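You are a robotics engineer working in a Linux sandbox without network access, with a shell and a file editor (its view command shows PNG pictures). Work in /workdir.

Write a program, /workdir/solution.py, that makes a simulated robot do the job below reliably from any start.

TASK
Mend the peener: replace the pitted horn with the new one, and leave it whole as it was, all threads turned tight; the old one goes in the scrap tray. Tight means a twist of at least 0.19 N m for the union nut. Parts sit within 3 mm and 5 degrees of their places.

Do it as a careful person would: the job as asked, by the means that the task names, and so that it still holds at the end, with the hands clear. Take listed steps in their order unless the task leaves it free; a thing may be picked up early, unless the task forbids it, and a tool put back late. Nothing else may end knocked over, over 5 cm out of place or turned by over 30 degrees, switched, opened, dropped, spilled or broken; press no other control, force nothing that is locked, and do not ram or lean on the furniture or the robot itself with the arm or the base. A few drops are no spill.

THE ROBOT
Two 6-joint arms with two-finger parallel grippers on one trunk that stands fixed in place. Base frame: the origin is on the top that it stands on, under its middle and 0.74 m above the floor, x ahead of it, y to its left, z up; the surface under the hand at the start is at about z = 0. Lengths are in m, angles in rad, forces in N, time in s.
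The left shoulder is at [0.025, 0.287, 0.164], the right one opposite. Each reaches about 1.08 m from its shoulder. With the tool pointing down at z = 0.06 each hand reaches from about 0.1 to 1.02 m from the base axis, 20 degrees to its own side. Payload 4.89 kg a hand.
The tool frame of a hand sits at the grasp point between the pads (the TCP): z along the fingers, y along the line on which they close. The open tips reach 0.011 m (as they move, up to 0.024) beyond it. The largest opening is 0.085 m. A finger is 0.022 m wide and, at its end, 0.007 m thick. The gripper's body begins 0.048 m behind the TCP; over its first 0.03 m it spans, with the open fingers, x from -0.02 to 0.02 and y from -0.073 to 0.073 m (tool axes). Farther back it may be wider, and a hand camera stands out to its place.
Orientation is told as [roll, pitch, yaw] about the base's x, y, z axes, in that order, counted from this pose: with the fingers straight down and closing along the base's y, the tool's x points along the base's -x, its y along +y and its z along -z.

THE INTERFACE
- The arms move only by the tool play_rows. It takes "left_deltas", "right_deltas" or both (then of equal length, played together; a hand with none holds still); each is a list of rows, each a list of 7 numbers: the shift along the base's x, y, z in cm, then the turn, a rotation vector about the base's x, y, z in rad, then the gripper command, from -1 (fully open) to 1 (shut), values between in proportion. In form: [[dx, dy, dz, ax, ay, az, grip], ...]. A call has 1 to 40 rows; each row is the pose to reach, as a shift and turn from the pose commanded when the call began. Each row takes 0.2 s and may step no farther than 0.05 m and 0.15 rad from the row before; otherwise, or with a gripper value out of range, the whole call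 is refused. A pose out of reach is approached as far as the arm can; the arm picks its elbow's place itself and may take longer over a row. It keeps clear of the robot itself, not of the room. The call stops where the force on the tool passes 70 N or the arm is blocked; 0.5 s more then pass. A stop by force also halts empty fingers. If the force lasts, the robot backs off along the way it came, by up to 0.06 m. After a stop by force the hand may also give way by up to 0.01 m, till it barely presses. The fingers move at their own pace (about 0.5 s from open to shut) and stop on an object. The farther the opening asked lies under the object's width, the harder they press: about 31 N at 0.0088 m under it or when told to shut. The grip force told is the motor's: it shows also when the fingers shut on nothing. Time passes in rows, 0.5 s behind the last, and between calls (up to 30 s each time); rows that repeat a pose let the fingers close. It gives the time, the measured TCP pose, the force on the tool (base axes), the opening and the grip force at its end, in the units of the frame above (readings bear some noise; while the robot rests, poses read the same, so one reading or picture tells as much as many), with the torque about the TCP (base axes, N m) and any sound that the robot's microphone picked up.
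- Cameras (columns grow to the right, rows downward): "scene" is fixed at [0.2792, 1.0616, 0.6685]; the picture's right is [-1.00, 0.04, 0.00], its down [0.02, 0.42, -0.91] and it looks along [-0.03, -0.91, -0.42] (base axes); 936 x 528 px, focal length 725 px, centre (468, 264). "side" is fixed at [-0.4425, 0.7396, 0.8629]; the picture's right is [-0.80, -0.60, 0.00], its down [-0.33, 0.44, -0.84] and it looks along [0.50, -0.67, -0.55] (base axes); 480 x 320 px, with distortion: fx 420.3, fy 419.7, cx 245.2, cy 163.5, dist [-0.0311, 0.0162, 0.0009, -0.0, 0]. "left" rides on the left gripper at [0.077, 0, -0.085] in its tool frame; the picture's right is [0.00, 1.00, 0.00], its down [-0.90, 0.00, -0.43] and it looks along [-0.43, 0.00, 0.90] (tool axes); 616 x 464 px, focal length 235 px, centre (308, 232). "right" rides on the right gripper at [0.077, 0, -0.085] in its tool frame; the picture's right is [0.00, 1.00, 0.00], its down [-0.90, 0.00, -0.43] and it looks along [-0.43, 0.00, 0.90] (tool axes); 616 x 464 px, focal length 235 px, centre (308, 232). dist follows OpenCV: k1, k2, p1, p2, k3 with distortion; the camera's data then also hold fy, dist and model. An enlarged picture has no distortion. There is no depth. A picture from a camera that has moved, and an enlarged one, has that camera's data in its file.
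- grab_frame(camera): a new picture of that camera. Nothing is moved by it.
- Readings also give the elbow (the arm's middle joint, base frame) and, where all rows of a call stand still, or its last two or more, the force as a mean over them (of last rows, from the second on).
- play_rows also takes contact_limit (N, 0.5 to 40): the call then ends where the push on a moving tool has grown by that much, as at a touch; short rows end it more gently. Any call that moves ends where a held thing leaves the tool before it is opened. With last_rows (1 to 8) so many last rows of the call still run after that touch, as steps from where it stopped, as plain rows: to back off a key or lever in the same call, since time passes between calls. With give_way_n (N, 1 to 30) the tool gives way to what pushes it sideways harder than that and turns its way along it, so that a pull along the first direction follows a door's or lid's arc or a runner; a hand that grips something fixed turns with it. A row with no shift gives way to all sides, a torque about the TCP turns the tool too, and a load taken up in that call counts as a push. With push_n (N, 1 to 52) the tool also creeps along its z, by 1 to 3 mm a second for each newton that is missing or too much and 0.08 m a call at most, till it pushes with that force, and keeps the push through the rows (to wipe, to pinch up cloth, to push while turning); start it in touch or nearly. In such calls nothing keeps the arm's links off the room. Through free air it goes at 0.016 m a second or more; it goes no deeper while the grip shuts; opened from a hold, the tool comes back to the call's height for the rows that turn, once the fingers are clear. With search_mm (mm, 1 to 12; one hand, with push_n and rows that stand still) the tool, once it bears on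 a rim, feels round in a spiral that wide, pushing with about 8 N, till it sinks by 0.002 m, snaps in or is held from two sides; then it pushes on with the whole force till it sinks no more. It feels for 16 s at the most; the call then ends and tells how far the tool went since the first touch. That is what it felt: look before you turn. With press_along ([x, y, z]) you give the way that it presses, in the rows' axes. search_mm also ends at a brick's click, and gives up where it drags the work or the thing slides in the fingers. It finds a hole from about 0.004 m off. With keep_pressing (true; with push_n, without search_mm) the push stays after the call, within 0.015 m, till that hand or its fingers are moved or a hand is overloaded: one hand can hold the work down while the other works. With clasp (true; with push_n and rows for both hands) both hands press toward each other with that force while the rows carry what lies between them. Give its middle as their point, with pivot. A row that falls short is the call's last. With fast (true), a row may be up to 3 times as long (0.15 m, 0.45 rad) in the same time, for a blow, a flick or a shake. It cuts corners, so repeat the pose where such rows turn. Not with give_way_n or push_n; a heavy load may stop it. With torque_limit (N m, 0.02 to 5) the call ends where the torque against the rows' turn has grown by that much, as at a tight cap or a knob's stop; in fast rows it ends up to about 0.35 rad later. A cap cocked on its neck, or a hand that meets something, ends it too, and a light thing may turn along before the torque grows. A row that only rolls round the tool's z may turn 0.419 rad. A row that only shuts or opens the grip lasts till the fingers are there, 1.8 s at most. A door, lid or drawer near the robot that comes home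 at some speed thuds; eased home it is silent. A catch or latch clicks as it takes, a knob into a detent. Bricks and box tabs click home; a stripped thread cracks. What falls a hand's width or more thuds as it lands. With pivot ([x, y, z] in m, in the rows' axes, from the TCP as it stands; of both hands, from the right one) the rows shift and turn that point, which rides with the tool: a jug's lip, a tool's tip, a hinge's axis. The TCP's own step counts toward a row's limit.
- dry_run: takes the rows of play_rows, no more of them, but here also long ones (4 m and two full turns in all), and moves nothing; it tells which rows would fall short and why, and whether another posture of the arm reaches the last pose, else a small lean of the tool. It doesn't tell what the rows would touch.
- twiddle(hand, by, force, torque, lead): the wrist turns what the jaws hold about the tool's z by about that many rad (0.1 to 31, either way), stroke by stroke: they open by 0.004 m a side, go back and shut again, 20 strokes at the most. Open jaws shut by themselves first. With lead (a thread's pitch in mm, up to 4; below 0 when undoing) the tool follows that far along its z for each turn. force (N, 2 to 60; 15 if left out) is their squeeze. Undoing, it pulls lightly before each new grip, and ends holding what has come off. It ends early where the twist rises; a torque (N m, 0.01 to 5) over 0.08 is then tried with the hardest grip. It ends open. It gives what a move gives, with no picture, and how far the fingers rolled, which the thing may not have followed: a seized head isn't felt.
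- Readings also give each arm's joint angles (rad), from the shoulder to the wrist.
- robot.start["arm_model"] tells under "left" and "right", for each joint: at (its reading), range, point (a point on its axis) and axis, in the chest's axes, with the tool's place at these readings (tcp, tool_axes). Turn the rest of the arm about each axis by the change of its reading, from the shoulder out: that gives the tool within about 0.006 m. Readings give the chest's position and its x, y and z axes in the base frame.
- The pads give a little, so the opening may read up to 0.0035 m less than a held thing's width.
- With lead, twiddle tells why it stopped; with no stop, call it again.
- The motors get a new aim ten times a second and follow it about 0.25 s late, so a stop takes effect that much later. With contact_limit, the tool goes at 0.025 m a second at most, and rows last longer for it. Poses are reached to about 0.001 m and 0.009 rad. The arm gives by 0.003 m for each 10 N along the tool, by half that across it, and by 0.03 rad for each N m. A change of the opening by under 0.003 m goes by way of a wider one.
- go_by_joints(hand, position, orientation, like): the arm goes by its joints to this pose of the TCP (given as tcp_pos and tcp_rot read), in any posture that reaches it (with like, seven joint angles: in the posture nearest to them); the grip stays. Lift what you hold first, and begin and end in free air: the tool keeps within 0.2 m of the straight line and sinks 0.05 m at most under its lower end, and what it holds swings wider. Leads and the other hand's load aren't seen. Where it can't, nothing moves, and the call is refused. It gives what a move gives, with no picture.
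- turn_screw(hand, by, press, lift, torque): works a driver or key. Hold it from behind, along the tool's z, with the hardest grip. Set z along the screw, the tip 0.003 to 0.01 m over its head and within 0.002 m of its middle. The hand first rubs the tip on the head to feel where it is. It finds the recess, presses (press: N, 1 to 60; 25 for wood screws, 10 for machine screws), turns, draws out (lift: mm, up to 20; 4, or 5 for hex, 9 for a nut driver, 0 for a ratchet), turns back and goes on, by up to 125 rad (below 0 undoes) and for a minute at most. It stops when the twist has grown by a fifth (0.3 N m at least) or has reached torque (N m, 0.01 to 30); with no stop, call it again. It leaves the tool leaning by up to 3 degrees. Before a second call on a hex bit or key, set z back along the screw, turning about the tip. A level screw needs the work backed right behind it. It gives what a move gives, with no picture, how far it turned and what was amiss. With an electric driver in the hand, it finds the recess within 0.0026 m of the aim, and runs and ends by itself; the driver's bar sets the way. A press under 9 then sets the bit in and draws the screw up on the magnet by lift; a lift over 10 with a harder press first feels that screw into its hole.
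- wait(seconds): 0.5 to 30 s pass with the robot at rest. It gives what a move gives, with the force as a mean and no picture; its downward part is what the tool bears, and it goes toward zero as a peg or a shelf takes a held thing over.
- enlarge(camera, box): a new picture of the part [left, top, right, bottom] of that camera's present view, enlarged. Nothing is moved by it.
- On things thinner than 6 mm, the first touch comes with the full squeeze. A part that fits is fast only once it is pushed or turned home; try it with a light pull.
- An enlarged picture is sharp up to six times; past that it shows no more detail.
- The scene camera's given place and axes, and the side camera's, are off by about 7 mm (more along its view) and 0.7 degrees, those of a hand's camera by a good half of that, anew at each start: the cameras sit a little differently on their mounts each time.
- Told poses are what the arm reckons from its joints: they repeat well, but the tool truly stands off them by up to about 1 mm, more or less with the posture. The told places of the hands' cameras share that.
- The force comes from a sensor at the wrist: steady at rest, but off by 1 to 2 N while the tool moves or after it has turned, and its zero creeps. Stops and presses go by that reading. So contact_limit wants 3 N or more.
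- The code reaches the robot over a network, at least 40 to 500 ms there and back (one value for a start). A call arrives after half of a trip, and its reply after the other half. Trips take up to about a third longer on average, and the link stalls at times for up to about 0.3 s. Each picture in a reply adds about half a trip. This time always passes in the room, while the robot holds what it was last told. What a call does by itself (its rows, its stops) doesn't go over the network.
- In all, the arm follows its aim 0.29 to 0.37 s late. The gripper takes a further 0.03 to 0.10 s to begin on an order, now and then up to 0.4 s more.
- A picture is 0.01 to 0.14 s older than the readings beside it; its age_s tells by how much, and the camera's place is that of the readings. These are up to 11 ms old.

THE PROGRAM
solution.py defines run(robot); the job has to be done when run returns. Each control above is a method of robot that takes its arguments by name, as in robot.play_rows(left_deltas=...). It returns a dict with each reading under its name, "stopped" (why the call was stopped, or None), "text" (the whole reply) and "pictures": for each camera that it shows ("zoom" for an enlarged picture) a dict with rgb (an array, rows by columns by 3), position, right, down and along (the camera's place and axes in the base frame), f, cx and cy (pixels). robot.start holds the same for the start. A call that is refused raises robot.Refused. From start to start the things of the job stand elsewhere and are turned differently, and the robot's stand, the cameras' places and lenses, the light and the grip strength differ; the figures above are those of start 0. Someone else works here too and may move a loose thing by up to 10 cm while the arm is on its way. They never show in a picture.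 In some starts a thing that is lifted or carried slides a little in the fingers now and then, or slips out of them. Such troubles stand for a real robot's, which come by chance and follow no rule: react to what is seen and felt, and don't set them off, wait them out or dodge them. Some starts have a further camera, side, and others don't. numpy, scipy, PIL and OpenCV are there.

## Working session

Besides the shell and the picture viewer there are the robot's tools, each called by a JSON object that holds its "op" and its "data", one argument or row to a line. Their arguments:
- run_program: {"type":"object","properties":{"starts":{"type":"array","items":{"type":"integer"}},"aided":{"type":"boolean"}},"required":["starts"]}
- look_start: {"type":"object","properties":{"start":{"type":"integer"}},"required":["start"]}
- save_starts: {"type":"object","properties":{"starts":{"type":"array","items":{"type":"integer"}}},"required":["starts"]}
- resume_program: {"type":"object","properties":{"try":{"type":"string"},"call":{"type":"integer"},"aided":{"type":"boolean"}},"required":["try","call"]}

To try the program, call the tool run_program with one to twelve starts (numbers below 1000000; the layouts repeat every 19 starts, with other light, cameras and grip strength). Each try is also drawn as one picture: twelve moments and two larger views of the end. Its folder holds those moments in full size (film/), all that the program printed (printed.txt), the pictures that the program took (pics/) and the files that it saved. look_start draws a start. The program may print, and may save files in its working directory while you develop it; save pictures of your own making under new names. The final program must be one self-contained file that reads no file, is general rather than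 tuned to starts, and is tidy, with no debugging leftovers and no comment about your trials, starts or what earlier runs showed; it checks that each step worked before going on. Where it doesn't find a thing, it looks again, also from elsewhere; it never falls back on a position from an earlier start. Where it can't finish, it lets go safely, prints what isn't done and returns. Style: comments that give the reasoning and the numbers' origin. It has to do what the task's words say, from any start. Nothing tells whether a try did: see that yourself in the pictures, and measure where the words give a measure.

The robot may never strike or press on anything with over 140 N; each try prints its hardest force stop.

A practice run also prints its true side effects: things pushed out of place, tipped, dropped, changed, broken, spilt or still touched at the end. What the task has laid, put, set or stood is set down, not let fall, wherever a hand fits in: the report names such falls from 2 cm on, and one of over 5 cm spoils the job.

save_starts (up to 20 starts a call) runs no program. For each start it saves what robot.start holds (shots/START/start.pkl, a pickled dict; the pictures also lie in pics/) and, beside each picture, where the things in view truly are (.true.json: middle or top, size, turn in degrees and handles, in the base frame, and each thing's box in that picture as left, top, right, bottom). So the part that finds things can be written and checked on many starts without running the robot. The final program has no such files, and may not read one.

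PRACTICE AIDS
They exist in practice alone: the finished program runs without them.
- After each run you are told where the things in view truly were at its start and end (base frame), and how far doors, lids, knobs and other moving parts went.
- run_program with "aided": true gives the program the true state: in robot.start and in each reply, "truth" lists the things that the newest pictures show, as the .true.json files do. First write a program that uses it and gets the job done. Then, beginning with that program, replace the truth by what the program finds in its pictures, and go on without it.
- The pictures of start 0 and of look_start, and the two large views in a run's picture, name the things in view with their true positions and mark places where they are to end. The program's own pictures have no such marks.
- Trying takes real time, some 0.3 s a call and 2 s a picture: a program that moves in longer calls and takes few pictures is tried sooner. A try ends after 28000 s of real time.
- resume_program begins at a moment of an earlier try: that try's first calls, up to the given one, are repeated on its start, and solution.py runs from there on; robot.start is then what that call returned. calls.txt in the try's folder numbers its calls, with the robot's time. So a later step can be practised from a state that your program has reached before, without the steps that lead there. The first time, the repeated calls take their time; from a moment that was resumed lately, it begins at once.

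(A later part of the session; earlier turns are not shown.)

{"op": "run_program", "data": {
  "starts": [0,1,2,3,4,5,6,7,8,12,14,17],
  "aided": true
}}

```text
start 0: the program ran to its end; ended at 55 s after 41 calls; force stops 0; side effects: horn is still touched; picture: runs/009_start0/film.png
truly, at the start (base frame, m): horn middle [0.083, -0.033, 0.028], turned -90.0 degrees; shot chamber middle [0.175, 0.0, 0.121], turned -90.0 degrees; union nut middle [0.175, 0.0, 0.092], turned -90.0 degrees; scrap tray top [0.245, -0.22, 0.004], turned -90.0 degrees; leaflet middle [0.452, 0.005, 0.133], turned -89.0 degrees; grease tub middle [0.545, -0.61, 0.045], turned -105.0 degrees; scrap tray middle [0.245, -0.22, 0.014], turned -90.0 degrees
truly, at the end (base frame, m): horn middle [0.175, 0.0, 0.187], turned -90.0 degrees; shot chamber middle [0.175, 0.0, 0.121], turned -90.0 degrees; union nut middle [0.175, 0.0, 0.092], turned -90.0 degrees; pitted horn middle [0.175, 0.0, 0.093], turned -90.0 degrees; scrap tray top [0.245, -0.22, 0.004], turned -90.0 degrees; horn stand middle [0.235, 0.2, 0.015], turned -90.0 degrees; leaflet middle [0.452, 0.005, 0.133], turned -89.0 degrees; scrap tray middle [0.245, -0.22, 0.014], turned -90.0 degrees; grease tub middle [0.545, -0.61, 0.045], turned -105.0 degrees
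899] F [-3.0, 1.7, -0.3] T [-0.22, -0.39, -0.12] gap 0.0853 gf 0.0 stop None []
go t 31.6 p [0.0824, -0.0327, 0.2] r [0.002, 0.005, -1.569] F [-2.0, 1.7, 0.2] T [-0.2, -0.24, -0.1] gap 0.0853 gf 0.0 stop None []
   truth horn [0.083, -0.033] z[0.0, 0.055] y-90.0 t0 | shot chamber [0.175, 0.0] z[0.1, 0.142] y-90.0 t0 | union nut [0.175, 0.0] z[0.072, 0.111] y-90.0 t0 | pitted horn [0.175, 0.0] z[0.065, 0.12] y-90.0 t0
go t 35.8 p [0.0831, -0.0327, 0.1697] r [0.0, 0.005, 0.002] F [-0.2, -0.2, -0.2] T [0.05, -0.04, -0.01] gap 0.0853 gf 0.0 stop None []
   truth horn [0.083, -0.033] z[0.0, 0.055] y-90.0 t0 | shot chamber [0.175, 0.0] z[0.1, 0.142] y-90.0 t0 | union nut [0.175, 0.0] z[0.072, 0.111] y-90.0 t0
go t 40.0 p [0.0832, -0.0326, 0.1702] r [0.002, 0.005, 1.571] F [1.8, -1.9, -0.9] T [0.27, 0.19, 0.07] gap 0.0505 gf 0.0 stop None []
go t 44.3 p [0.0834, -0.033, 0.0903] r [0.002, 0.005, 1.569] F [-0.2, 0.0, 0.3] T [0.02, -0.03, 0.02] gap 0.0505 gf 0.0 stop None []
   truth horn [0.083, -0.033] z[0.0, 0.055] y-90.0 t0 | shot chamber [0.175, 0.0] z[0.1, 0.142] y-90.0 t0 | union nut [0.175, 0.0] z[0.072, 0.111] y-90.0 t0
go t 47.1 p [0.0833, -0.0328, 0.0638] r [0.002, 0.005, 1.569] F [0.2, 0.1, 0.1] T [-0.01, 0.04, -0.03] gap 0.0505 gf 0.1 stop None ["left hand out of reach, approached as far as the arm can: row 1 (row 1: the arm would meet the robot's body; short by 0.004 m and 0.0 rad)"]
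   truth horn [0.083, -0.033] z[0.0, 0.055] y-90.0 t0 | shot chamber [0.175, 0.0] z[0.1, 0.142] y-90.0 t0 | union nut [0.175, 0.0] z[0.072, 0.111] y-90.0 t0
grip t 49.6 p [0.0831, -0.0327, 0.0639] r [0.002, -0.002, 1.569] F [0.1, 0.5, 0.5] T [-0.03, -0.01, 0.0] gap 0.018 gf 30.8 stop None []
   truth horn [0.083, -0.033] z[0.0, 0.055] y-90.0 t0 | shot chamber [0.175, 0.0] z[0.1, 0.142] y-90.0 t0 | union nut [0.175, 0.0] z[0.072, 0.111] y-90.0 t0
lift t 52.0 p [0.0831, -0.0324, 0.2239] r [0.002, -0.002, 1.569] F [0.2, -0.1, -1.3] T [0.01, 0.02, -0.01] gap 0.018 gf 30.5 stop None []
   truth horn [0.083, -0.033] z[0.16, 0.215] y-90.0 t0 | shot chamber [0.175, 0.0] z[0.1, 0.142] y-90.0 t0 | union nut [0.175, 0.0] z[0.072, 0.111] y-90.0 t0
carry t 54.4 p [0.175, 0.0006, 0.2236] r [0.004, -0.002, 1.569] F [0.0, -0.4, -0.8] T [0.04, 0.0, -0.01] gap 0.018 gf 31.4 stop None []
   truth horn [0.175, 0.0] z[0.16, 0.215] y-90.0 t0 | shot chamber [0.175, 0.0] z[0.1, 0.142] y-90.0 t0 | union nut [0.175, 0.0] z[0.072, 0.111] y-90.0 t0 | pitted horn [0.175, 0.0] z[0.065, 0.12] y-90.0 t0

start 1: the program ran to its end; ended at 47 s after 41 calls; force stops 0; side effects: none; picture: runs/009_start1/film.png
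truly, at the start (base frame, m): horn middle [0.096, -0.204, 0.011], turned 177.0 degrees; shot chamber middle [0.125, -0.05, 0.121], turned -90.0 degrees; union nut middle [0.125, -0.05, 0.092], turned -90.0 degrees; scrap tray top [0.195, -0.27, 0.004], turned -90.0 degrees; leaflet middle [0.429, -0.06, 0.133], turned -83.0 degrees; grease tub middle [0.495, -0.66, 0.045], turned -105.0 degrees; horn stand middle [0.185, 0.15, 0.015], turned -90.0 degrees
truly, at the end (base frame, m): horn middle [0.096, -0.204, 0.011], turned 177.0 degrees; shot chamber middle [0.125, -0.05, 0.121], turned -90.0 degrees; union nut middle [0.125, -0.05, 0.092], turned -90.0 degrees; pitted horn middle [0.125, -0.05, 0.093], turned -90.0 degrees; scrap tray top [0.195, -0.27, 0.004], turned -90.0 degrees; horn stand middle [0.185, 0.15, 0.015], turned -90.0 degrees; leaflet middle [0.429, -0.06, 0.133], turned -83.0 degrees; scrap tray middle [0.195, -0.27, 0.014], turned -90.0 degrees; grease tub middle [0.495, -0.66, 0.045], turned -105.0 degrees
 chamber [0.125, -0.05] z[0.1, 0.142] y-90.0 t0 | union nut [0.125, -0.05] z[0.072, 0.111] y-90.0 t0 | pitted horn [0.125, -0.05] z[0.065, 0.12] y-90.0 t0
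go t 30.4 p [0.1265, -0.1447, 0.1798] r [0.0, 0.0, -0.625] F [-0.9, 0.4, 0.4] T [-0.03, -0.07, -0.07] gap 0.0851 gf 0.1 stop None ['left hand out of reach, approached as far as the arm can: row 9 (row 9: the arm would meet the other arm; short by 0.002 m and 0.105 rad)']
   truth horn [0.096, -0.204] z[-0.005, 0.028] y177.0 t96 | shot chamber [0.125, -0.05] z[0.1, 0.142] y-90.0 t0 | union nut [0.125, -0.05] z[0.072, 0.111] y-90.0 t0 | pitted horn [0.125, -0.05] z[0.065, 0.12] y-90.0 t0
go t 32.6 p [0.1265, -0.1447, 0.1798] r [0.0, 0.0, -0.679] F [-1.3, 0.6, 0.3] T [-0.05, -0.12, -0.1] gap 0.0504 gf 0.1 stop None []
go t 36.7 p [0.1268, -0.1455, 0.0991] r [0.0, 0.0, -0.679] F [0.1, -0.4, -0.1] T [0.04, 0.0, 0.0] gap 0.0504 gf 0.0 stop None []
   truth horn [0.096, -0.204] z[-0.005, 0.028] y177.0 t96 | shot chamber [0.125, -0.05] z[0.1, 0.142] y-90.0 t0 | union nut [0.125, -0.05] z[0.072, 0.111] y-90.0 t0
go t 40.6 p [0.1264, -0.1454, 0.0366] r [0.0, 0.0, -0.679] F [0.0, 0.3, -0.1] T [-0.05, 0.0, 0.02] gap 0.0504 gf 0.0 stop None []
   truth horn [0.096, -0.204] z[-0.005, 0.028] y177.0 t96 | shot chamber [0.125, -0.05] z[0.1, 0.142] y-90.0 t0 | union nut [0.125, -0.05] z[0.072, 0.111] y-90.0 t0
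grip t 42.4 p [0.1264, -0.1454, 0.0364] r [0.0, 0.0, -0.679] F [0.4, 0.1, 0.0] T [0.01, 0.05, 0.01] gap 0.0 gf 26.7 stop None []
   truth horn [0.096, -0.204] z[-0.005, 0.028] y177.0 t96 | shot chamber [0.125, -0.05] z[0.1, 0.142] y-90.0 t0 | union nut [0.125, -0.05] z[0.072, 0.111] y-90.0 t0
lift t 44.5 p [0.1262, -0.1447, 0.1994] r [0.0, 0.0, -0.679] F [0.0, 0.3, -0.5] T [-0.03, 0.0, -0.05] gap 0.0 gf 27.0 stop None ['left hand out of reach, approached as far as the arm can: row 5 (row 5: the arm would meet the other arm; short by 0.03 m and 0.0 rad)']
   truth horn [0.096, -0.204] z[-0.005, 0.028] y177.0 t96 | shot chamber [0.125, -0.05] z[0.1, 0.142] y-90.0 t0 | union nut [0.125, -0.05] z[0.072, 0.111] y-90.0 t0 | pitted horn [0.125, -0.05] z[0.065, 0.12] y-90.0 t0
carry t 46.8 p [0.155, 0.0089, 0.1992] r [-0.003, -0.002, -0.679] F [0.1, -0.4, -0.3] T [0.07, 0.0, 0.0] gap 0.0 gf 26.6 stop None []
   truth horn [0.096, -0.204] z[-0.005, 0.028] y177.0 t96 | shot chamber [0.125, -0.05] z[0.1, 0.142] y-90.0 t0 | union nut [0.125, -0.05] z[0.072, 0.111] y-90.0 t0 | pitted horn [0.125, -0.05] z[0.065, 0.12] y-90.0 t0

start 2: the program ran to its end; ended at 55 s after 41 calls; force stops 1, the hardest at 70 N; side effects: none; picture: runs/009_start2/film.png
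truly, at the start (base frame, m): horn middle [0.264, 0.177, 0.011], turned 61.0 degrees; shot chamber middle [0.225, 0.05, 0.121], turned -90.0 degrees; union nut middle [0.225, 0.05, 0.092], turned -90.0 degrees; scrap tray top [0.295, -0.17, 0.004], turned -90.0 degrees; leaflet middle [0.505, -0.042, 0.133], turned -87.0 degrees; sleeve carton middle [0.59, 0.63, 0.03], turned -83.0 degrees; scrap tray middle [0.295, -0.17, 0.014], turned -90.0 degrees
truly, at the end (base frame, m): horn middle [0.281, 0.18, 0.011], turned 71.0 degrees; shot chamber middle [0.225, 0.05, 0.121], turned -90.0 degrees; union nut middle [0.225, 0.05, 0.092], turned -90.0 degrees; pitted horn middle [0.225, 0.05, 0.093], turned -90.0 degrees; scrap tray top [0.295, -0.17, 0.004], turned -90.0 degrees; horn stand middle [0.183, 0.267, 0.015], turned -125.0 degrees; scrap tray middle [0.295, -0.17, 0.014], turned -90.0 degrees; leaflet middle [0.505, -0.042, 0.133], turned -87.0 degrees; sleeve carton middle [0.59, 0.63, 0.03], turned -83.0 degrees
.1, 0.142] y-90.0 t0 | union nut [0.225, 0.05] z[0.072, 0.111] y-90.0 t0 | pitted horn [0.225, 0.05] z[0.065, 0.12] y-90.0 t0
go t 34.9 p [0.264, 0.1767, 0.1702] r [0.002, 0.002, -0.004] F [-0.1, -0.3, 0.7] T [0.07, -0.03, 0.01] gap 0.0851 gf 0.0 stop None []
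   truth horn [0.264, 0.177] z[-0.008, 0.031] y61.0 t96 | shot chamber [0.225, 0.05] z[0.1, 0.142] y-90.0 t0 | union nut [0.225, 0.05] z[0.072, 0.111] y-90.0 t0
go t 38.3 p [0.2641, 0.1766, 0.1701] r [0.004, 0.0, 1.063] F [1.5, 0.5, -0.4] T [-0.08, 0.19, -0.05] gap 0.0502 gf 0.1 stop None []
go t 42.4 p [0.2642, 0.177, 0.0898] r [0.003, 0.0, 1.061] F [-0.6, 0.2, -0.1] T [-0.03, -0.08, 0.01] gap 0.0502 gf 0.0 stop None []
   truth horn [0.264, 0.177] z[-0.008, 0.031] y61.0 t96 | shot chamber [0.225, 0.05] z[0.1, 0.142] y-90.0 t0 | union nut [0.225, 0.05] z[0.072, 0.111] y-90.0 t0
go t 46.7 p [0.2638, 0.1775, 0.0386] r [0.002, 0.002, 1.061] F [-0.2, 0.1, 1.0] T [-0.01, 0.01, -0.01] gap 0.0505 gf 1.4 stop stopped in row 2 (right hand): the force on the tool changed by as much as was asked; the commanded pose now lies on the row's line, as far along as the tool got []
   truth horn [0.265, 0.176] z[-0.008, 0.031] y61.0 t96 | shot chamber [0.225, 0.05] z[0.1, 0.142] y-90.0 t0 | union nut [0.225, 0.05] z[0.072, 0.111] y-90.0 t0
grip t 48.7 p [0.2653, 0.1783, 0.0476] r [0.0, -0.011, 1.061] F [0.3, -0.2, -0.4] T [0.03, 0.02, -0.01] gap 0.0 gf 35.4 stop stopped in row 1 (right hand): the force on the tool passed its limit at 70 N (the readings are from after the stop); the commanded pose is now the measured one ['stops so far: 1, the hardest at 70 N']
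   truth horn [0.28, 0.18] z[-0.005, 0.029] y63.0 t91 | shot chamber [0.225, 0.05] z[0.1, 0.142] y-90.0 t0 | union nut [0.225, 0.05] z[0.072, 0.111] y-90.0 t0
lift t 51.0 p [0.2793, 0.1798, 0.2198] r [0.0, -0.011, 1.061] F [0.0, 0.5, -0.9] T [-0.07, 0.0, -0.02] gap 0.0 gf 35.7 stop None ['stops so far: 1, the hardest at 70 N']
   truth horn [0.281, 0.18] z[-0.008, 0.031] y71.0 t96 | shot chamber [0.225, 0.05] z[0.1, 0.142] y-90.0 t0 | union nut [0.225, 0.05] z[0.072, 0.111] y-90.0 t0
carry t 53.6 p [0.2243, 0.0499, 0.2196] r [0.002, -0.014, 1.061] F [0.7, -0.2, 0.4] T [0.02, 0.11, -0.01] gap 0.0 gf 35.6 stop None ['stops so far: 1, the hardest at 70 N']
   truth horn [0.281, 0.18] z[-0.008, 0.031] y71.0 t96 | shot chamber [0.225, 0.05] z[0.1, 0.142] y-90.0 t0 | union nut [0.225, 0.05] z[0.072, 0.111] y-90.0 t0 | pitted horn [0.225, 0.05] z[0.065, 0.12] y-90.0 t0

start 3: the program ran to its end; ended at 43 s after 41 calls; force stops 0; side effects: horn is still touched; picture: runs/009_start3/film.png
truly, at the start (base frame, m): horn middle [0.338, -0.025, 0.028], turned 19.0 degrees; shot chamber middle [0.275, 0.05, 0.121], turned -90.0 degrees; union nut middle [0.275, 0.05, 0.092], turned -90.0 degrees; scrap tray top [0.345, -0.17, 0.004], turned -90.0 degrees; leaflet middle [0.536, -0.048, 0.133], turned -83.0 degrees; horn stand middle [0.335, 0.25, 0.015], turned -90.0 degrees; scrap tray middle [0.345, -0.17, 0.014], turned -90.0 degrees
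truly, at the end (base frame, m): horn middle [0.275, 0.05, 0.188], turned 19.0 degrees; shot chamber middle [0.275, 0.05, 0.121], turned -90.0 degrees; union nut middle [0.275, 0.05, 0.092], turned -90.0 degrees; pitted horn middle [0.275, 0.05, 0.093], turned -90.0 degrees; scrap tray top [0.345, -0.17, 0.004], turned -90.0 degrees; horn stand middle [0.335, 0.25, 0.015], turned -90.0 degrees; leaflet middle [0.536, -0.048, 0.133], turned -83.0 degrees; scrap tray middle [0.345, -0.17, 0.014], turned -90.0 degrees; grease tub middle [0.645, -0.56, 0.045], turned -105.0 degrees
0.1999] r [-0.004, 0.0, -1.897] F [-1.2, -0.4, 1.2] T [-0.14, -0.02, -0.08] gap 0.0851 gf 0.1 stop None []
go t 25.9 p [0.3376, -0.0255, 0.1996] r [0.002, 0.0, -1.569] F [-1.3, -0.2, 1.0] T [-0.15, -0.04, -0.08] gap 0.0851 gf 0.1 stop None []
   truth horn [0.338, -0.025] z[0.0, 0.055] y19.0 t0 | shot chamber [0.275, 0.05] z[0.1, 0.142] y-90.0 t0 | union nut [0.275, 0.05] z[0.072, 0.111] y-90.0 t0 | pitted horn [0.275, 0.05] z[0.065, 0.12] y-90.0 t0
go t 29.4 p [0.3382, -0.0256, 0.1699] r [0.0, 0.002, 0.002] F [-0.2, 0.1, 0.7] T [-0.01, -0.03, 0.01] gap 0.0851 gf 0.1 stop None []
   truth horn [0.338, -0.025] z[0.0, 0.055] y19.0 t0 | shot chamber [0.275, 0.05] z[0.1, 0.142] y-90.0 t0 | union nut [0.275, 0.05] z[0.072, 0.111] y-90.0 t0 | pitted horn [0.275, 0.05] z[0.065, 0.12] y-90.0 t0
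go t 31.7 p [0.3382, -0.0256, 0.1697] r [0.0, 0.002, -0.876] F [-0.6, -0.2, 0.7] T [-0.06, -0.01, -0.04] gap 0.0503 gf 0.0 stop None []
go t 35.6 p [0.338, -0.0253, 0.09] r [0.0, 0.002, -0.875] F [0.2, 0.0, 0.0] T [0.01, 0.05, 0.01] gap 0.0503 gf 0.2 stop None []
   truth horn [0.338, -0.025] z[0.0, 0.055] y19.0 t0 | shot chamber [0.275, 0.05] z[0.1, 0.142] y-90.0 t0 | union nut [0.275, 0.05] z[0.072, 0.111] y-90.0 t0
go t 37.8 p [0.3381, -0.0251, 0.0593] r [0.0, 0.004, -0.875] F [0.1, 0.2, -0.3] T [-0.03, 0.0, 0.0] gap 0.0503 gf 0.1 stop None []
   truth horn [0.338, -0.025] z[0.0, 0.055] y19.0 t0 | shot chamber [0.275, 0.05] z[0.1, 0.142] y-90.0 t0 | union nut [0.275, 0.05] z[0.072, 0.111] y-90.0 t0
grip t 39.4 p [0.338, -0.0252, 0.0594] r [0.0, 0.002, -0.875] F [0.1, -0.2, 0.3] T [0.03, 0.04, -0.01] gap 0.0181 gf 25.4 stop None []
   truth horn [0.338, -0.025] z[0.0, 0.055] y19.0 t0 | shot chamber [0.275, 0.05] z[0.1, 0.142] y-90.0 t0 | union nut [0.275, 0.05] z[0.072, 0.111] y-90.0 t0
lift t 41.2 p [0.3376, -0.0248, 0.2206] r [0.0, 0.002, -0.875] F [-0.2, 0.1, -1.2] T [-0.01, -0.03, -0.04] gap 0.0181 gf 26.0 stop None []
   truth horn [0.338, -0.025] z[0.161, 0.216] y19.0 t0 | shot chamber [0.275, 0.05] z[0.1, 0.142] y-90.0 t0 | union nut [0.275, 0.05] z[0.072, 0.111] y-90.0 t0 | pitted horn [0.275, 0.05] z[0.065, 0.12] y-90.0 t0
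carry t 42.8 p [0.2746, 0.0501, 0.2195] r [0.0, 0.002, -0.875] F [0.0, -0.2, -1.3] T [0.04, 0.0, -0.02] gap 0.0181 gf 25.7 stop None []
   truth horn [0.275, 0.05] z[0.16, 0.215] y19.0 t0 | shot chamber [0.275, 0.05] z[0.1, 0.142] y-90.0 t0 | union nut [0.275, 0.05] z[0.072, 0.111] y-90.0 t0 | pitted horn [0.275, 0.05] z[0.065, 0.12] y-90.0 t0

start 4: the program ran to its end; ended at 49 s after 41 calls; force stops 0; side effects: horn is still touched; picture: runs/009_start4/film.png
truly, at the start (base frame, m): horn middle [0.293, 0.273, 0.028], turned 102.0 degrees; shot chamber middle [0.175, 0.15, 0.121], turned -90.0 degrees; union nut middle [0.175, 0.15, 0.092], turned -90.0 degrees; scrap tray top [0.245, -0.07, 0.004], turned -90.0 degrees; leaflet middle [0.442, 0.117, 0.133], turned -86.0 degrees; sleeve carton middle [0.54, 0.73, 0.03], turned -83.0 degrees
truly, at the end (base frame, m): horn middle [0.176, 0.15, 0.188], turned 102.0 degrees; shot chamber middle [0.175, 0.15, 0.121], turned -90.0 degrees; union nut middle [0.175, 0.15, 0.092], turned -90.0 degrees; pitted horn middle [0.175, 0.15, 0.093], turned -90.0 degrees; scrap tray top [0.245, -0.07, 0.004], turned -90.0 degrees; leaflet middle [0.442, 0.117, 0.133], turned -86.0 degrees; horn stand middle [0.235, 0.35, 0.015], turned -90.0 degrees; scrap tray middle [0.245, -0.07, 0.014], turned -90.0 degrees; sleeve carton middle [0.54, 0.73, 0.03], turned -83.0 degrees
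ch, approached as far as the arm can: row 1 (row 1: the arm would meet the other arm; short by 0.0 m and 0.14 rad)']
go t 24.6 p [0.2261, 0.1498, 0.2027] r [-0.002, -0.001, -0.096] F [0.0, -0.1, 0.6] T [0.02, 0.0, -0.02] gap 0.0853 gf 0.1 stop None []
go t 27.1 p [0.2945, 0.2725, 0.2025] r [-0.002, -0.004, -0.424] F [0.5, -0.7, 0.5] T [0.07, 0.08, -0.01] gap 0.0853 gf 0.1 stop None []
   truth horn [0.293, 0.273] z[0.0, 0.055] y102.0 t0 | shot chamber [0.175, 0.15] z[0.1, 0.142] y-90.0 t0 | union nut [0.175, 0.15] z[0.072, 0.111] y-90.0 t0
go t 31.1 p [0.2943, 0.2728, 0.1732] r [-0.003, -0.002, -1.998] F [2.7, 0.8, 2.8] T [-0.2, 0.47, -0.05] gap 0.0853 gf 0.0 stop None []
   truth horn [0.293, 0.273] z[0.0, 0.055] y102.0 t0 | shot chamber [0.175, 0.15] z[0.1, 0.142] y-90.0 t0 | union nut [0.175, 0.15] z[0.072, 0.111] y-90.0 t0
go t 34.0 p [0.2943, 0.2727, 0.1731] r [-0.001, -0.004, -1.187] F [2.4, 0.8, 1.1] T [-0.15, 0.42, -0.02] gap 0.05 gf 0.0 stop None []
go t 38.1 p [0.2948, 0.2729, 0.0932] r [-0.001, -0.004, -1.188] F [0.3, -0.5, -0.1] T [0.03, 0.03, 0.01] gap 0.05 gf 0.1 stop None []
   truth horn [0.293, 0.273] z[0.0, 0.055] y102.0 t0 | shot chamber [0.175, 0.15] z[0.1, 0.142] y-90.0 t0 | union nut [0.175, 0.15] z[0.072, 0.111] y-90.0 t0
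go t 41.1 p [0.2948, 0.2728, 0.0626] r [-0.001, -0.004, -1.188] F [0.3, -0.3, 0.0] T [0.05, 0.06, 0.03] gap 0.05 gf 0.1 stop None []
   truth horn [0.293, 0.273] z[0.0, 0.055] y102.0 t0 | shot chamber [0.175, 0.15] z[0.1, 0.142] y-90.0 t0 | union nut [0.175, 0.15] z[0.072, 0.111] y-90.0 t0
grip t 43.0 p [0.2947, 0.2728, 0.0626] r [-0.001, -0.004, -1.188] F [0.4, 0.1, 0.5] T [0.0, 0.04, 0.03] gap 0.0176 gf 43.9 stop None []
   truth horn [0.294, 0.273] z[0.0, 0.055] y102.0 t1 | shot chamber [0.175, 0.15] z[0.1, 0.142] y-90.0 t0 | union nut [0.175, 0.15] z[0.072, 0.111] y-90.0 t0
lift t 45.3 p [0.2949, 0.2729, 0.223] r [-0.001, -0.004, -1.188] F [-0.1, -0.2, -1.0] T [0.06, -0.02, 0.04] gap 0.0176 gf 44.0 stop None []
   truth horn [0.295, 0.273] z[0.16, 0.216] y102.0 t1 | shot chamber [0.175, 0.15] z[0.1, 0.142] y-90.0 t0 | union nut [0.175, 0.15] z[0.072, 0.111] y-90.0 t0
carry t 48.0 p [0.1765, 0.1495, 0.2232] r [-0.001, -0.004, -1.188] F [0.4, -0.1, -1.2] T [0.02, 0.09, 0.03] gap 0.0176 gf 44.2 stop None []
   truth horn [0.176, 0.15] z[0.16, 0.215] y102.0 t1 | shot chamber [0.175, 0.15] z[0.1, 0.142] y-90.0 t0 | union nut [0.175, 0.15] z[0.072, 0.111] y-90.0 t0 | pitted horn [0.175, 0.15] z[0.065, 0.12] y-90.0 t0

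start 5: the program ran to its end; ended at 50 s after 41 calls; force stops 0; side effects: none; picture: runs/009_start5/film.png
truly, at the start (base frame, m): horn middle [0.141, 0.228, 0.028], turned 103.0 degrees; shot chamber middle [0.175, 0.1, 0.121], turned -90.0 degrees; union nut middle [0.175, 0.1, 0.092], turned -90.0 degrees; scrap tray top [0.245, -0.12, 0.004], turned -90.0 degrees; leaflet middle [0.462, 0.021, 0.133], turned -101.0 degrees; sleeve carton middle [0.54, 0.68, 0.03], turned -83.0 degrees; scrap tray middle [0.245, -0.12, 0.014], turned -90.0 degrees; horn stand middle [0.235, 0.3, 0.015], turned -90.0 degrees
truly, at the end (base frame, m): horn middle [0.141, 0.228, 0.028], turned 103.0 degrees; shot chamber middle [0.175, 0.1, 0.121], turned -90.0 degrees; union nut middle [0.175, 0.1, 0.092], turned -90.0 degrees; pitted horn middle [0.175, 0.1, 0.093], turned -90.0 degrees; scrap tray top [0.245, -0.12, 0.004], turned -90.0 degrees; leaflet middle [0.462, 0.021, 0.133], turned -101.0 degrees; scrap tray middle [0.245, -0.12, 0.014], turned -90.0 degrees; horn stand middle [0.235, 0.3, 0.015], turned -90.0 degrees; sleeve carton middle [0.54, 0.68, 0.03], turned -83.0 degrees
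3] F [1.7, 1.7, -0.2] T [-0.29, 0.29, 0.1] gap 0.05 gf 0.1 stop None ['right hand out of reach, approached as far as the arm can: row 1 (row 1: the arm would meet the other arm; short by 0.0 m and 0.122 rad)', 'head pan, tilt: [0.216, 1.066]']
go t 38.6 p [0.1607, 0.1984, 0.1953] r [0.0, 0.0, 1.63] F [-0.1, 0.3, 0.4] T [-0.06, 0.0, 0.01] gap 0.05 gf 0.1 stop None ['right hand out of reach, approached as far as the arm can: row 1 (row 1: the arm would meet the other arm; short by 0.022 m and 0.0 rad)', 'head pan, tilt: [0.216, 1.066]']
   truth horn [0.141, 0.228] z[0.0, 0.055] y103.0 t0 | shot chamber [0.175, 0.1] z[0.1, 0.142] y-90.0 t0 | union nut [0.175, 0.1] z[0.072, 0.111] y-90.0 t0 | pitted horn [0.175, 0.1] z[0.065, 0.12] y-90.0 t0
go t 41.0 p [0.1607, 0.1984, 0.1954] r [0.0, 0.0, 1.63] F [0.0, 0.0, -0.1] T [0.0, 0.01, 0.0] gap 0.05 gf 0.1 stop None ['right hand out of reach, approached as far as the arm can: row 1 (row 1: the arm would meet the other arm; short by 0.03 m and 0.0 rad)', 'head pan, tilt: [0.216, 1.066]']
   truth horn [0.141, 0.228] z[0.0, 0.055] y103.0 t0 | shot chamber [0.175, 0.1] z[0.1, 0.142] y-90.0 t0 | union nut [0.175, 0.1] z[0.072, 0.111] y-90.0 t0 | pitted horn [0.175, 0.1] z[0.065, 0.12] y-90.0 t0
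grip t 43.1 p [0.1607, 0.1984, 0.1954] r [0.0, 0.0, 1.63] F [-0.2, 0.2, -0.1] T [-0.02, -0.02, -0.01] gap 0.0 gf 20.8 stop None ['head pan, tilt: [0.216, 1.066]']
   truth horn [0.141, 0.228] z[0.0, 0.055] y103.0 t0 | shot chamber [0.175, 0.1] z[0.1, 0.142] y-90.0 t0 | union nut [0.175, 0.1] z[0.072, 0.111] y-90.0 t0 | pitted horn [0.175, 0.1] z[0.065, 0.12] y-90.0 t0
lift t 45.2 p [0.1604, 0.1978, 0.2567] r [0.0, 0.0, 1.63] F [0.3, 0.0, -0.1] T [0.02, 0.06, 0.0] gap 0.0 gf 20.5 stop None ['right hand out of reach, approached as far as the arm can: row 3 (row 3: the arm would meet the other arm; short by 0.035 m and 0.0 rad)', 'head pan, tilt: [0.216, 1.066]']
   truth horn [0.141, 0.228] z[0.0, 0.055] y103.0 t0 | shot chamber [0.175, 0.1] z[0.1, 0.142] y-90.0 t0 | union nut [0.175, 0.1] z[0.072, 0.111] y-90.0 t0 | pitted horn [0.175, 0.1] z[0.065, 0.12] y-90.0 t0
carry t 48.2 p [0.1944, 0.0699, 0.2567] r [0.0, -0.005, 1.63] F [0.3, 0.1, 0.2] T [-0.02, 0.05, -0.01] gap 0.0 gf 20.8 stop None ['head pan, tilt: [0.216, 1.066]']
   truth horn [0.141, 0.228] z[0.0, 0.055] y103.0 t0 | shot chamber [0.175, 0.1] z[0.1, 0.142] y-90.0 t0 | union nut [0.175, 0.1] z[0.072, 0.111] y-90.0 t0 | pitted horn [0.175, 0.1] z[0.065, 0.12] y-90.0 t0

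start 6: the program ran to its end; ended at 48 s after 41 calls; force stops 0; side effects: horn is still touched; picture: runs/009_start6/film.png
truly, at the start (base frame, m): horn middle [0.353, 0.129, 0.028], turned 45.0 degrees; shot chamber middle [0.225, 0.05, 0.121], turned -90.0 degrees; union nut middle [0.225, 0.05, 0.092], turned -90.0 degrees; scrap tray top [0.295, -0.17, 0.004], turned -90.0 degrees; leaflet middle [0.51, 0.112, 0.133], turned -82.0 degrees; horn stand middle [0.285, 0.25, 0.015], turned -90.0 degrees; scrap tray middle [0.295, -0.17, 0.014], turned -90.0 degrees
truly, at the end (base frame, m): horn middle [0.225, 0.051, 0.188], turned 45.0 degrees; shot chamber middle [0.225, 0.05, 0.121], turned -90.0 degrees; union nut middle [0.225, 0.05, 0.092], turned -90.0 degrees; pitted horn middle [0.225, 0.05, 0.093], turned -90.0 degrees; scrap tray top [0.295, -0.17, 0.004], turned -90.0 degrees; horn stand middle [0.285, 0.25, 0.015], turned -90.0 degrees; scrap tray middle [0.295, -0.17, 0.014], turned -90.0 degrees; leaflet middle [0.51, 0.112, 0.133], turned -82.0 degrees; grease tub middle [0.595, -0.56, 0.045], turned -105.0 degrees
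[]
go t 25.6 p [0.2244, 0.0502, 0.1798] r [-0.004, -0.002, -1.899] F [-0.3, 0.8, 2.7] T [-0.15, -0.15, 0.18] gap 0.0851 gf 0.1 stop None []
go t 27.3 p [0.2752, 0.0506, 0.2002] r [-0.005, -0.002, -1.901] F [-0.5, 0.5, 2.5] T [-0.12, -0.19, 0.21] gap 0.0851 gf 0.2 stop None []
go t 29.2 p [0.353, 0.1292, 0.2003] r [-0.005, 0.0, -1.569] F [-0.2, 0.4, 1.9] T [-0.14, -0.14, 0.18] gap 0.0851 gf 0.0 stop None []
   truth horn [0.353, 0.129] z[0.0, 0.055] y45.0 t0 | shot chamber [0.225, 0.05] z[0.1, 0.142] y-90.0 t0 | union nut [0.225, 0.05] z[0.072, 0.111] y-90.0 t0
go t 32.9 p [0.3527, 0.1291, 0.1707] r [0.002, 0.003, 0.0] F [-0.1, 0.1, 0.0] T [-0.05, -0.01, 0.01] gap 0.0851 gf 0.1 stop None []
   truth horn [0.353, 0.129] z[0.0, 0.055] y45.0 t0 | shot chamber [0.225, 0.05] z[0.1, 0.142] y-90.0 t0 | union nut [0.225, 0.05] z[0.072, 0.111] y-90.0 t0
go t 35.0 p [0.3527, 0.129, 0.1703] r [0.004, 0.003, 0.551] F [-0.6, -0.2, -0.5] T [0.02, -0.01, -0.07] gap 0.0504 gf 0.1 stop None []
go t 39.0 p [0.3528, 0.1287, 0.0906] r [0.004, 0.004, 0.55] F [0.4, 0.2, 0.1] T [-0.04, 0.05, 0.03] gap 0.0504 gf 0.1 stop None []
   truth horn [0.353, 0.129] z[0.0, 0.055] y45.0 t0 | shot chamber [0.225, 0.05] z[0.1, 0.142] y-90.0 t0 | union nut [0.225, 0.05] z[0.072, 0.111] y-90.0 t0
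go t 41.6 p [0.3527, 0.129, 0.0597] r [0.004, 0.004, 0.55] F [0.1, -0.1, 0.1] T [0.03, 0.01, -0.01] gap 0.0504 gf 0.1 stop None []
   truth horn [0.353, 0.129] z[0.0, 0.055] y45.0 t0 | shot chamber [0.225, 0.05] z[0.1, 0.142] y-90.0 t0 | union nut [0.225, 0.05] z[0.072, 0.111] y-90.0 t0
grip t 43.0 p [0.3526, 0.129, 0.0599] r [0.004, 0.004, 0.55] F [0.0, 0.0, 0.7] T [0.05, 0.02, 0.0] gap 0.0175 gf 42.8 stop None []
   truth horn [0.353, 0.129] z[0.0, 0.055] y45.0 t0 | shot chamber [0.225, 0.05] z[0.1, 0.142] y-90.0 t0 | union nut [0.225, 0.05] z[0.072, 0.111] y-90.0 t0
lift t 45.1 p [0.3528, 0.1292, 0.2196] r [0.004, 0.004, 0.55] F [-0.4, 0.0, -0.8] T [0.01, -0.06, -0.01] gap 0.0175 gf 43.2 stop None []
   truth horn [0.353, 0.129] z[0.16, 0.215] y45.0 t0 | shot chamber [0.225, 0.05] z[0.1, 0.142] y-90.0 t0 | union nut [0.225, 0.05] z[0.072, 0.111] y-90.0 t0
carry t 47.2 p [0.2249, 0.05, 0.2205] r [-0.002, 0.002, 0.551] F [-0.1, 0.2, -0.6] T [-0.03, -0.01, -0.03] gap 0.0175 gf 42.9 stop None []
   truth horn [0.225, 0.051] z[0.16, 0.215] y45.0 t0 | shot chamber [0.225, 0.05] z[0.1, 0.142] y-90.0 t0 | union nut [0.225, 0.05] z[0.072, 0.111] y-90.0 t0 | pitted horn [0.225, 0.05] z[0.065, 0.12] y-90.0 t0

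start 7: the program ran to its end; ended at 62 s after 41 calls; force stops 0; side effects: none; picture: runs/009_start7/film.png
truly, at the start (base frame, m): horn middle [0.197, 0.283, 0.012], turned 53.0 degrees; shot chamber middle [0.325, 0.05, 0.121], turned -90.0 degrees; union nut middle [0.325, 0.05, 0.092], turned -90.0 degrees; scrap tray top [0.395, -0.17, 0.004], turned -90.0 degrees; leaflet middle [0.615, 0.059, 0.133], turned -87.0 degrees; scrap tray middle [0.395, -0.17, 0.014], turned -90.0 degrees; horn stand middle [0.317, 0.295, 0.015], turned -79.0 degrees
truly, at the end (base frame, m): horn middle [0.197, 0.283, 0.012], turned 53.0 degrees; shot chamber middle [0.325, 0.05, 0.121], turned -90.0 degrees; union nut middle [0.325, 0.05, 0.092], turned -90.0 degrees; pitted horn middle [0.325, 0.05, 0.093], turned -90.0 degrees; scrap tray top [0.395, -0.17, 0.004], turned -90.0 degrees; scrap tray middle [0.395, -0.17, 0.014], turned -90.0 degrees; leaflet middle [0.615, 0.059, 0.133], turned -87.0 degrees; horn stand middle [0.317, 0.295, 0.015], turned -79.0 degrees
 t 35.7 p [0.2442, 0.2212, 0.2002] r [0.0, 0.003, 1.655] F [-2.1, -4.2, 1.9] T [0.65, -0.32, -0.04] gap 0.0853 gf 0.0 stop None ['right hand out of reach, approached as far as the arm can: row 6 (row 6: the arm would meet the other arm; short by 0.005 m and 0.0 rad)']
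   truth horn [0.197, 0.283] z[-0.004, 0.027] y53.0 t96 | shot chamber [0.325, 0.05] z[0.1, 0.142] y-90.0 t0 | union nut [0.325, 0.05] z[0.072, 0.111] y-90.0 t0
go t 38.4 p [0.2445, 0.221, 0.2003] r [0.002, 0.0, 1.654] F [-1.7, -3.7, 2.3] T [0.58, -0.25, -0.05] gap 0.0853 gf 0.0 stop None ['right hand out of reach, approached as far as the arm can: row 1 (row 1: the arm would meet the other arm; short by 0.002 m and 0.122 rad)']
   truth horn [0.197, 0.283] z[-0.004, 0.027] y53.0 t96 | shot chamber [0.325, 0.05] z[0.1, 0.142] y-90.0 t0 | union nut [0.325, 0.05] z[0.072, 0.111] y-90.0 t0
go t 42.1 p [0.2445, 0.221, 0.2002] r [0.002, 0.0, 2.574] F [-2.4, -5.9, 4.1] T [0.9, -0.36, -0.05] gap 0.05 gf 0.1 stop None []
go t 46.5 p [0.2445, 0.2211, 0.1196] r [0.002, 0.0, 2.573] F [0.1, 0.0, 0.6] T [-0.01, 0.02, 0.0] gap 0.05 gf 0.1 stop None []
   truth horn [0.197, 0.283] z[-0.004, 0.027] y53.0 t96 | shot chamber [0.325, 0.05] z[0.1, 0.142] y-90.0 t0 | union nut [0.325, 0.05] z[0.072, 0.111] y-90.0 t0
go t 51.6 p [0.2446, 0.221, 0.0568] r [0.002, 0.0, 2.573] F [0.2, 0.1, -0.1] T [-0.01, 0.05, 0.01] gap 0.05 gf 0.1 stop None []
   truth horn [0.197, 0.283] z[-0.004, 0.027] y53.0 t96 | shot chamber [0.325, 0.05] z[0.1, 0.142] y-90.0 t0 | union nut [0.325, 0.05] z[0.072, 0.111] y-90.0 t0
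grip t 53.9 p [0.2446, 0.221, 0.0568] r [0.002, 0.0, 2.573] F [-0.3, 0.2, -0.2] T [-0.03, -0.03, 0.01] gap 0.0 gf 26.3 stop None []
   truth horn [0.197, 0.283] z[-0.004, 0.027] y53.0 t96 | shot chamber [0.325, 0.05] z[0.1, 0.142] y-90.0 t0 | union nut [0.325, 0.05] z[0.072, 0.111] y-90.0 t0
lift t 56.8 p [0.2444, 0.2209, 0.25] r [0.0, 0.0, 2.573] F [-0.2, -0.1, -0.7] T [0.01, -0.03, -0.01] gap 0.0 gf 26.6 stop None []
   truth horn [0.197, 0.283] z[-0.004, 0.027] y53.0 t96 | shot chamber [0.325, 0.05] z[0.1, 0.142] y-90.0 t0 | union nut [0.325, 0.05] z[0.072, 0.111] y-90.0 t0
carry t 60.5 p [0.3725, -0.0122, 0.2496] r [0.0, -0.003, 2.573] F [0.1, 0.1, -0.1] T [-0.04, 0.03, 0.0] gap 0.0 gf 26.7 stop None []
   truth horn [0.197, 0.283] z[-0.004, 0.027] y53.0 t96 | shot chamber [0.325, 0.05] z[0.1, 0.142] y-90.0 t0 | union nut [0.325, 0.05] z[0.072, 0.111] y-90.0 t0 | pitted horn [0.325, 0.05] z[0.065, 0.12] y-90.0 t0

start 8: the program ran to its end; ended at 63 s after 41 calls; force stops 0; side effects: none; picture: runs/009_start8/film.png
truly, at the start (base frame, m): horn middle [0.277, 0.19, 0.011], turned 98.0 degrees; shot chamber middle [0.225, -0.05, 0.121], turned -90.0 degrees; union nut middle [0.225, -0.05, 0.092], turned -90.0 degrees; scrap tray top [0.295, -0.27, 0.004], turned -90.0 degrees; leaflet middle [0.485, 0.004, 0.133], turned -88.0 degrees; scrap tray middle [0.295, -0.27, 0.014], turned -90.0 degrees; grease tub middle [0.595, -0.66, 0.045], turned -105.0 degrees
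truly, at the end (base frame, m): horn middle [0.279, 0.195, 0.011], turned 46.0 degrees; shot chamber middle [0.225, -0.05, 0.121], turned -90.0 degrees; union nut middle [0.225, -0.05, 0.092], turned -90.0 degrees; pitted horn middle [0.225, -0.05, 0.093], turned -90.0 degrees; scrap tray top [0.295, -0.27, 0.004], turned -90.0 degrees; leaflet middle [0.485, 0.004, 0.133], turned -88.0 degrees; horn stand middle [0.191, 0.177, 0.015], turned -81.0 degrees; scrap tray middle [0.295, -0.27, 0.014], turned -90.0 degrees; sleeve carton middle [0.59, 0.53, 0.03], turned -83.0 degrees
 [0.225, -0.05] z[0.072, 0.111] y-90.0 t0
go t 40.4 p [0.2766, 0.1897, 0.1694] r [-0.003, 0.005, 0.002] F [0.1, -0.3, 0.0] T [0.05, 0.0, -0.01] gap 0.0851 gf 0.1 stop None ['head pan, tilt: [-0.442, 1.084]']
   truth horn [0.277, 0.19] z[-0.005, 0.028] y98.0 t96 | shot chamber [0.225, -0.05] z[0.1, 0.142] y-90.0 t0 | union nut [0.225, -0.05] z[0.072, 0.111] y-90.0 t0
go t 44.7 p [0.2765, 0.1896, 0.1695] r [-0.002, 0.002, -1.435] F [0.3, 2.6, 3.5] T [-0.43, 0.12, -0.01] gap 0.0499 gf 0.2 stop None ['head pan, tilt: [-0.442, 1.084]']
go t 49.0 p [0.2768, 0.1896, 0.0902] r [-0.002, 0.001, -1.433] F [0.2, -0.5, 0.3] T [0.08, 0.01, 0.02] gap 0.0499 gf 0.1 stop None ['head pan, tilt: [-0.442, 1.084]']
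   truth horn [0.277, 0.19] z[-0.005, 0.028] y98.0 t96 | shot chamber [0.225, -0.05] z[0.1, 0.142] y-90.0 t0 | union nut [0.225, -0.05] z[0.072, 0.111] y-90.0 t0
go t 53.6 p [0.2773, 0.1903, 0.0357] r [-0.002, 0.001, -1.433] F [0.1, 0.1, -0.3] T [-0.02, -0.01, -0.01] gap 0.0499 gf 0.2 stop stopped in row 2 (right hand): the force on the tool changed by as much as was asked; the commanded pose now lies on the row's line, as far along as the tool got ['head pan, tilt: [-0.442, 1.084]']
   truth horn [0.278, 0.191] z[-0.005, 0.028] y93.0 t96 | shot chamber [0.225, -0.05] z[0.1, 0.142] y-90.0 t0 | union nut [0.225, -0.05] z[0.072, 0.111] y-90.0 t0
grip t 56.2 p [0.2778, 0.1918, 0.0466] r [0.007, 0.014, -1.431] F [-0.8, -0.6, 19.7] T [0.19, 0.0, 0.01] gap 0.0 gf 23.9 stop None ['head pan, tilt: [-0.442, 1.084]']
   truth horn [0.28, 0.197] z[-0.002, 0.025] y19.0 t90 | shot chamber [0.225, -0.05] z[0.1, 0.142] y-90.0 t0 | union nut [0.225, -0.05] z[0.072, 0.111] y-90.0 t0
lift t 58.1 p [0.2777, 0.191, 0.0744] r [0.003, 0.003, -1.433] F [0.1, -0.1, 0.5] T [0.01, 0.02, 0.01] gap 0.0 gf 27.0 stop stopped in row 3 (right hand): the held thing left the tool; the commanded pose is now the measured one ['head pan, tilt: [-0.442, 1.084]']
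   truth horn [0.279, 0.195] z[-0.005, 0.028] y46.0 t96 | shot chamber [0.225, -0.05] z[0.1, 0.142] y-90.0 t0 | union nut [0.225, -0.05] z[0.072, 0.111] y-90.0 t0
carry t 61.9 p [0.2239, -0.05, 0.2186] r [0.005, 0.009, -1.433] F [-0.2, 0.2, -0.6] T [-0.04, -0.02, -0.03] gap 0.0 gf 27.2 stop None ['head pan, tilt: [-0.442, 1.084]']
   truth horn [0.279, 0.195] z[-0.005, 0.028] y46.0 t96 | shot chamber [0.225, -0.05] z[0.1, 0.142] y-90.0 t0 | union nut [0.225, -0.05] z[0.072, 0.111] y-90.0 t0 | pitted horn [0.225, -0.05] z[0.065, 0.12] y-90.0 t0

start 12: the program ran to its end; ended at 37 s after 27 calls; force stops 0; side effects: none; picture: runs/009_start12/film.png
truly, at the start (base frame, m): horn middle [0.267, -0.091, 0.04], turned 99.0 degrees; shot chamber middle [0.275, -0.05, 0.121], turned -90.0 degrees; union nut middle [0.275, -0.05, 0.092], turned -90.0 degrees; pitted horn middle [0.275, -0.05, 0.093], turned -90.0 degrees; scrap tray top [0.345, -0.27, 0.004], turned -90.0 degrees; leaflet middle [0.551, 0.039, 0.133], turned -99.0 degrees; grease tub middle [0.645, -0.66, 0.045], turned -105.0 degrees; horn stand middle [0.335, 0.15, 0.015], turned -90.0 degrees
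truly, at the end (base frame, m): horn middle [0.267, -0.091, 0.04], turned 99.0 degrees; shot chamber middle [0.275, -0.05, 0.121], turned -90.0 degrees; union nut middle [0.275, -0.05, 0.092], turned -90.0 degrees; scrap tray top [0.345, -0.27, 0.004], turned -90.0 degrees; scrap tray middle [0.345, -0.27, 0.014], turned -90.0 degrees; horn stand middle [0.335, 0.15, 0.015], turned -90.0 degrees; leaflet middle [0.551, 0.039, 0.133], turned -99.0 degrees; grease tub middle [0.645, -0.66, 0.045], turned -105.0 degrees
 r [0.0, -0.002, 0.0] F [-0.2, 0.4, 0.2] T [-0.05, 0.0, 0.0] gap 0.0851 gf 0.0 stop None []
go t 4.7 p [0.5581, 0.0539, 0.3799] r [-0.002, -0.002, 0.0] F [-0.2, 0.1, 0.1] T [-0.02, -0.02, -0.01] gap 0.0851 gf 0.1 stop None []
go t 7.2 p [0.2702, 0.0403, 0.3595] r [0.0, -0.003, 0.0] F [-0.4, 0.0, 0.0] T [0.0, -0.04, 0.01] gap 0.0851 gf 0.1 stop None []
   truth horn [0.267, -0.091] z[0.012, 0.067] y99.0 t1 | shot chamber [0.275, -0.05] z[0.1, 0.142] y-90.0 t0 | union nut [0.275, -0.05] z[0.072, 0.111] y-90.0 t0 | pitted horn [0.275, -0.05] z[0.065, 0.12] y-90.0 t0
go t 11.1 p [0.2499, 0.1, 0.3299] r [-0.004, -0.003, -1.571] F [0.4, -1.7, -2.1] T [0.2, 0.14, -0.02] gap 0.0851 gf 0.2 stop None []
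   truth horn [0.267, -0.091] z[0.012, 0.067] y99.0 t1 | shot chamber [0.275, -0.05] z[0.1, 0.142] y-90.0 t0 | union nut [0.275, -0.05] z[0.072, 0.111] y-90.0 t0 | pitted horn [0.275, -0.05] z[0.065, 0.12] y-90.0 t0
go t 15.0 p [0.2498, -0.1499, 0.3298] r [0.0, 0.0, 0.0] F [0.0, -0.1, 0.7] T [0.01, 0.02, 0.01] gap 0.0851 gf 0.0 stop None []
   truth horn [0.267, -0.091] z[0.012, 0.067] y99.0 t1 | shot chamber [0.275, -0.05] z[0.1, 0.142] y-90.0 t0 | union nut [0.275, -0.05] z[0.072, 0.111] y-90.0 t0 | pitted horn [0.275, -0.05] z[0.065, 0.12] y-90.0 t0
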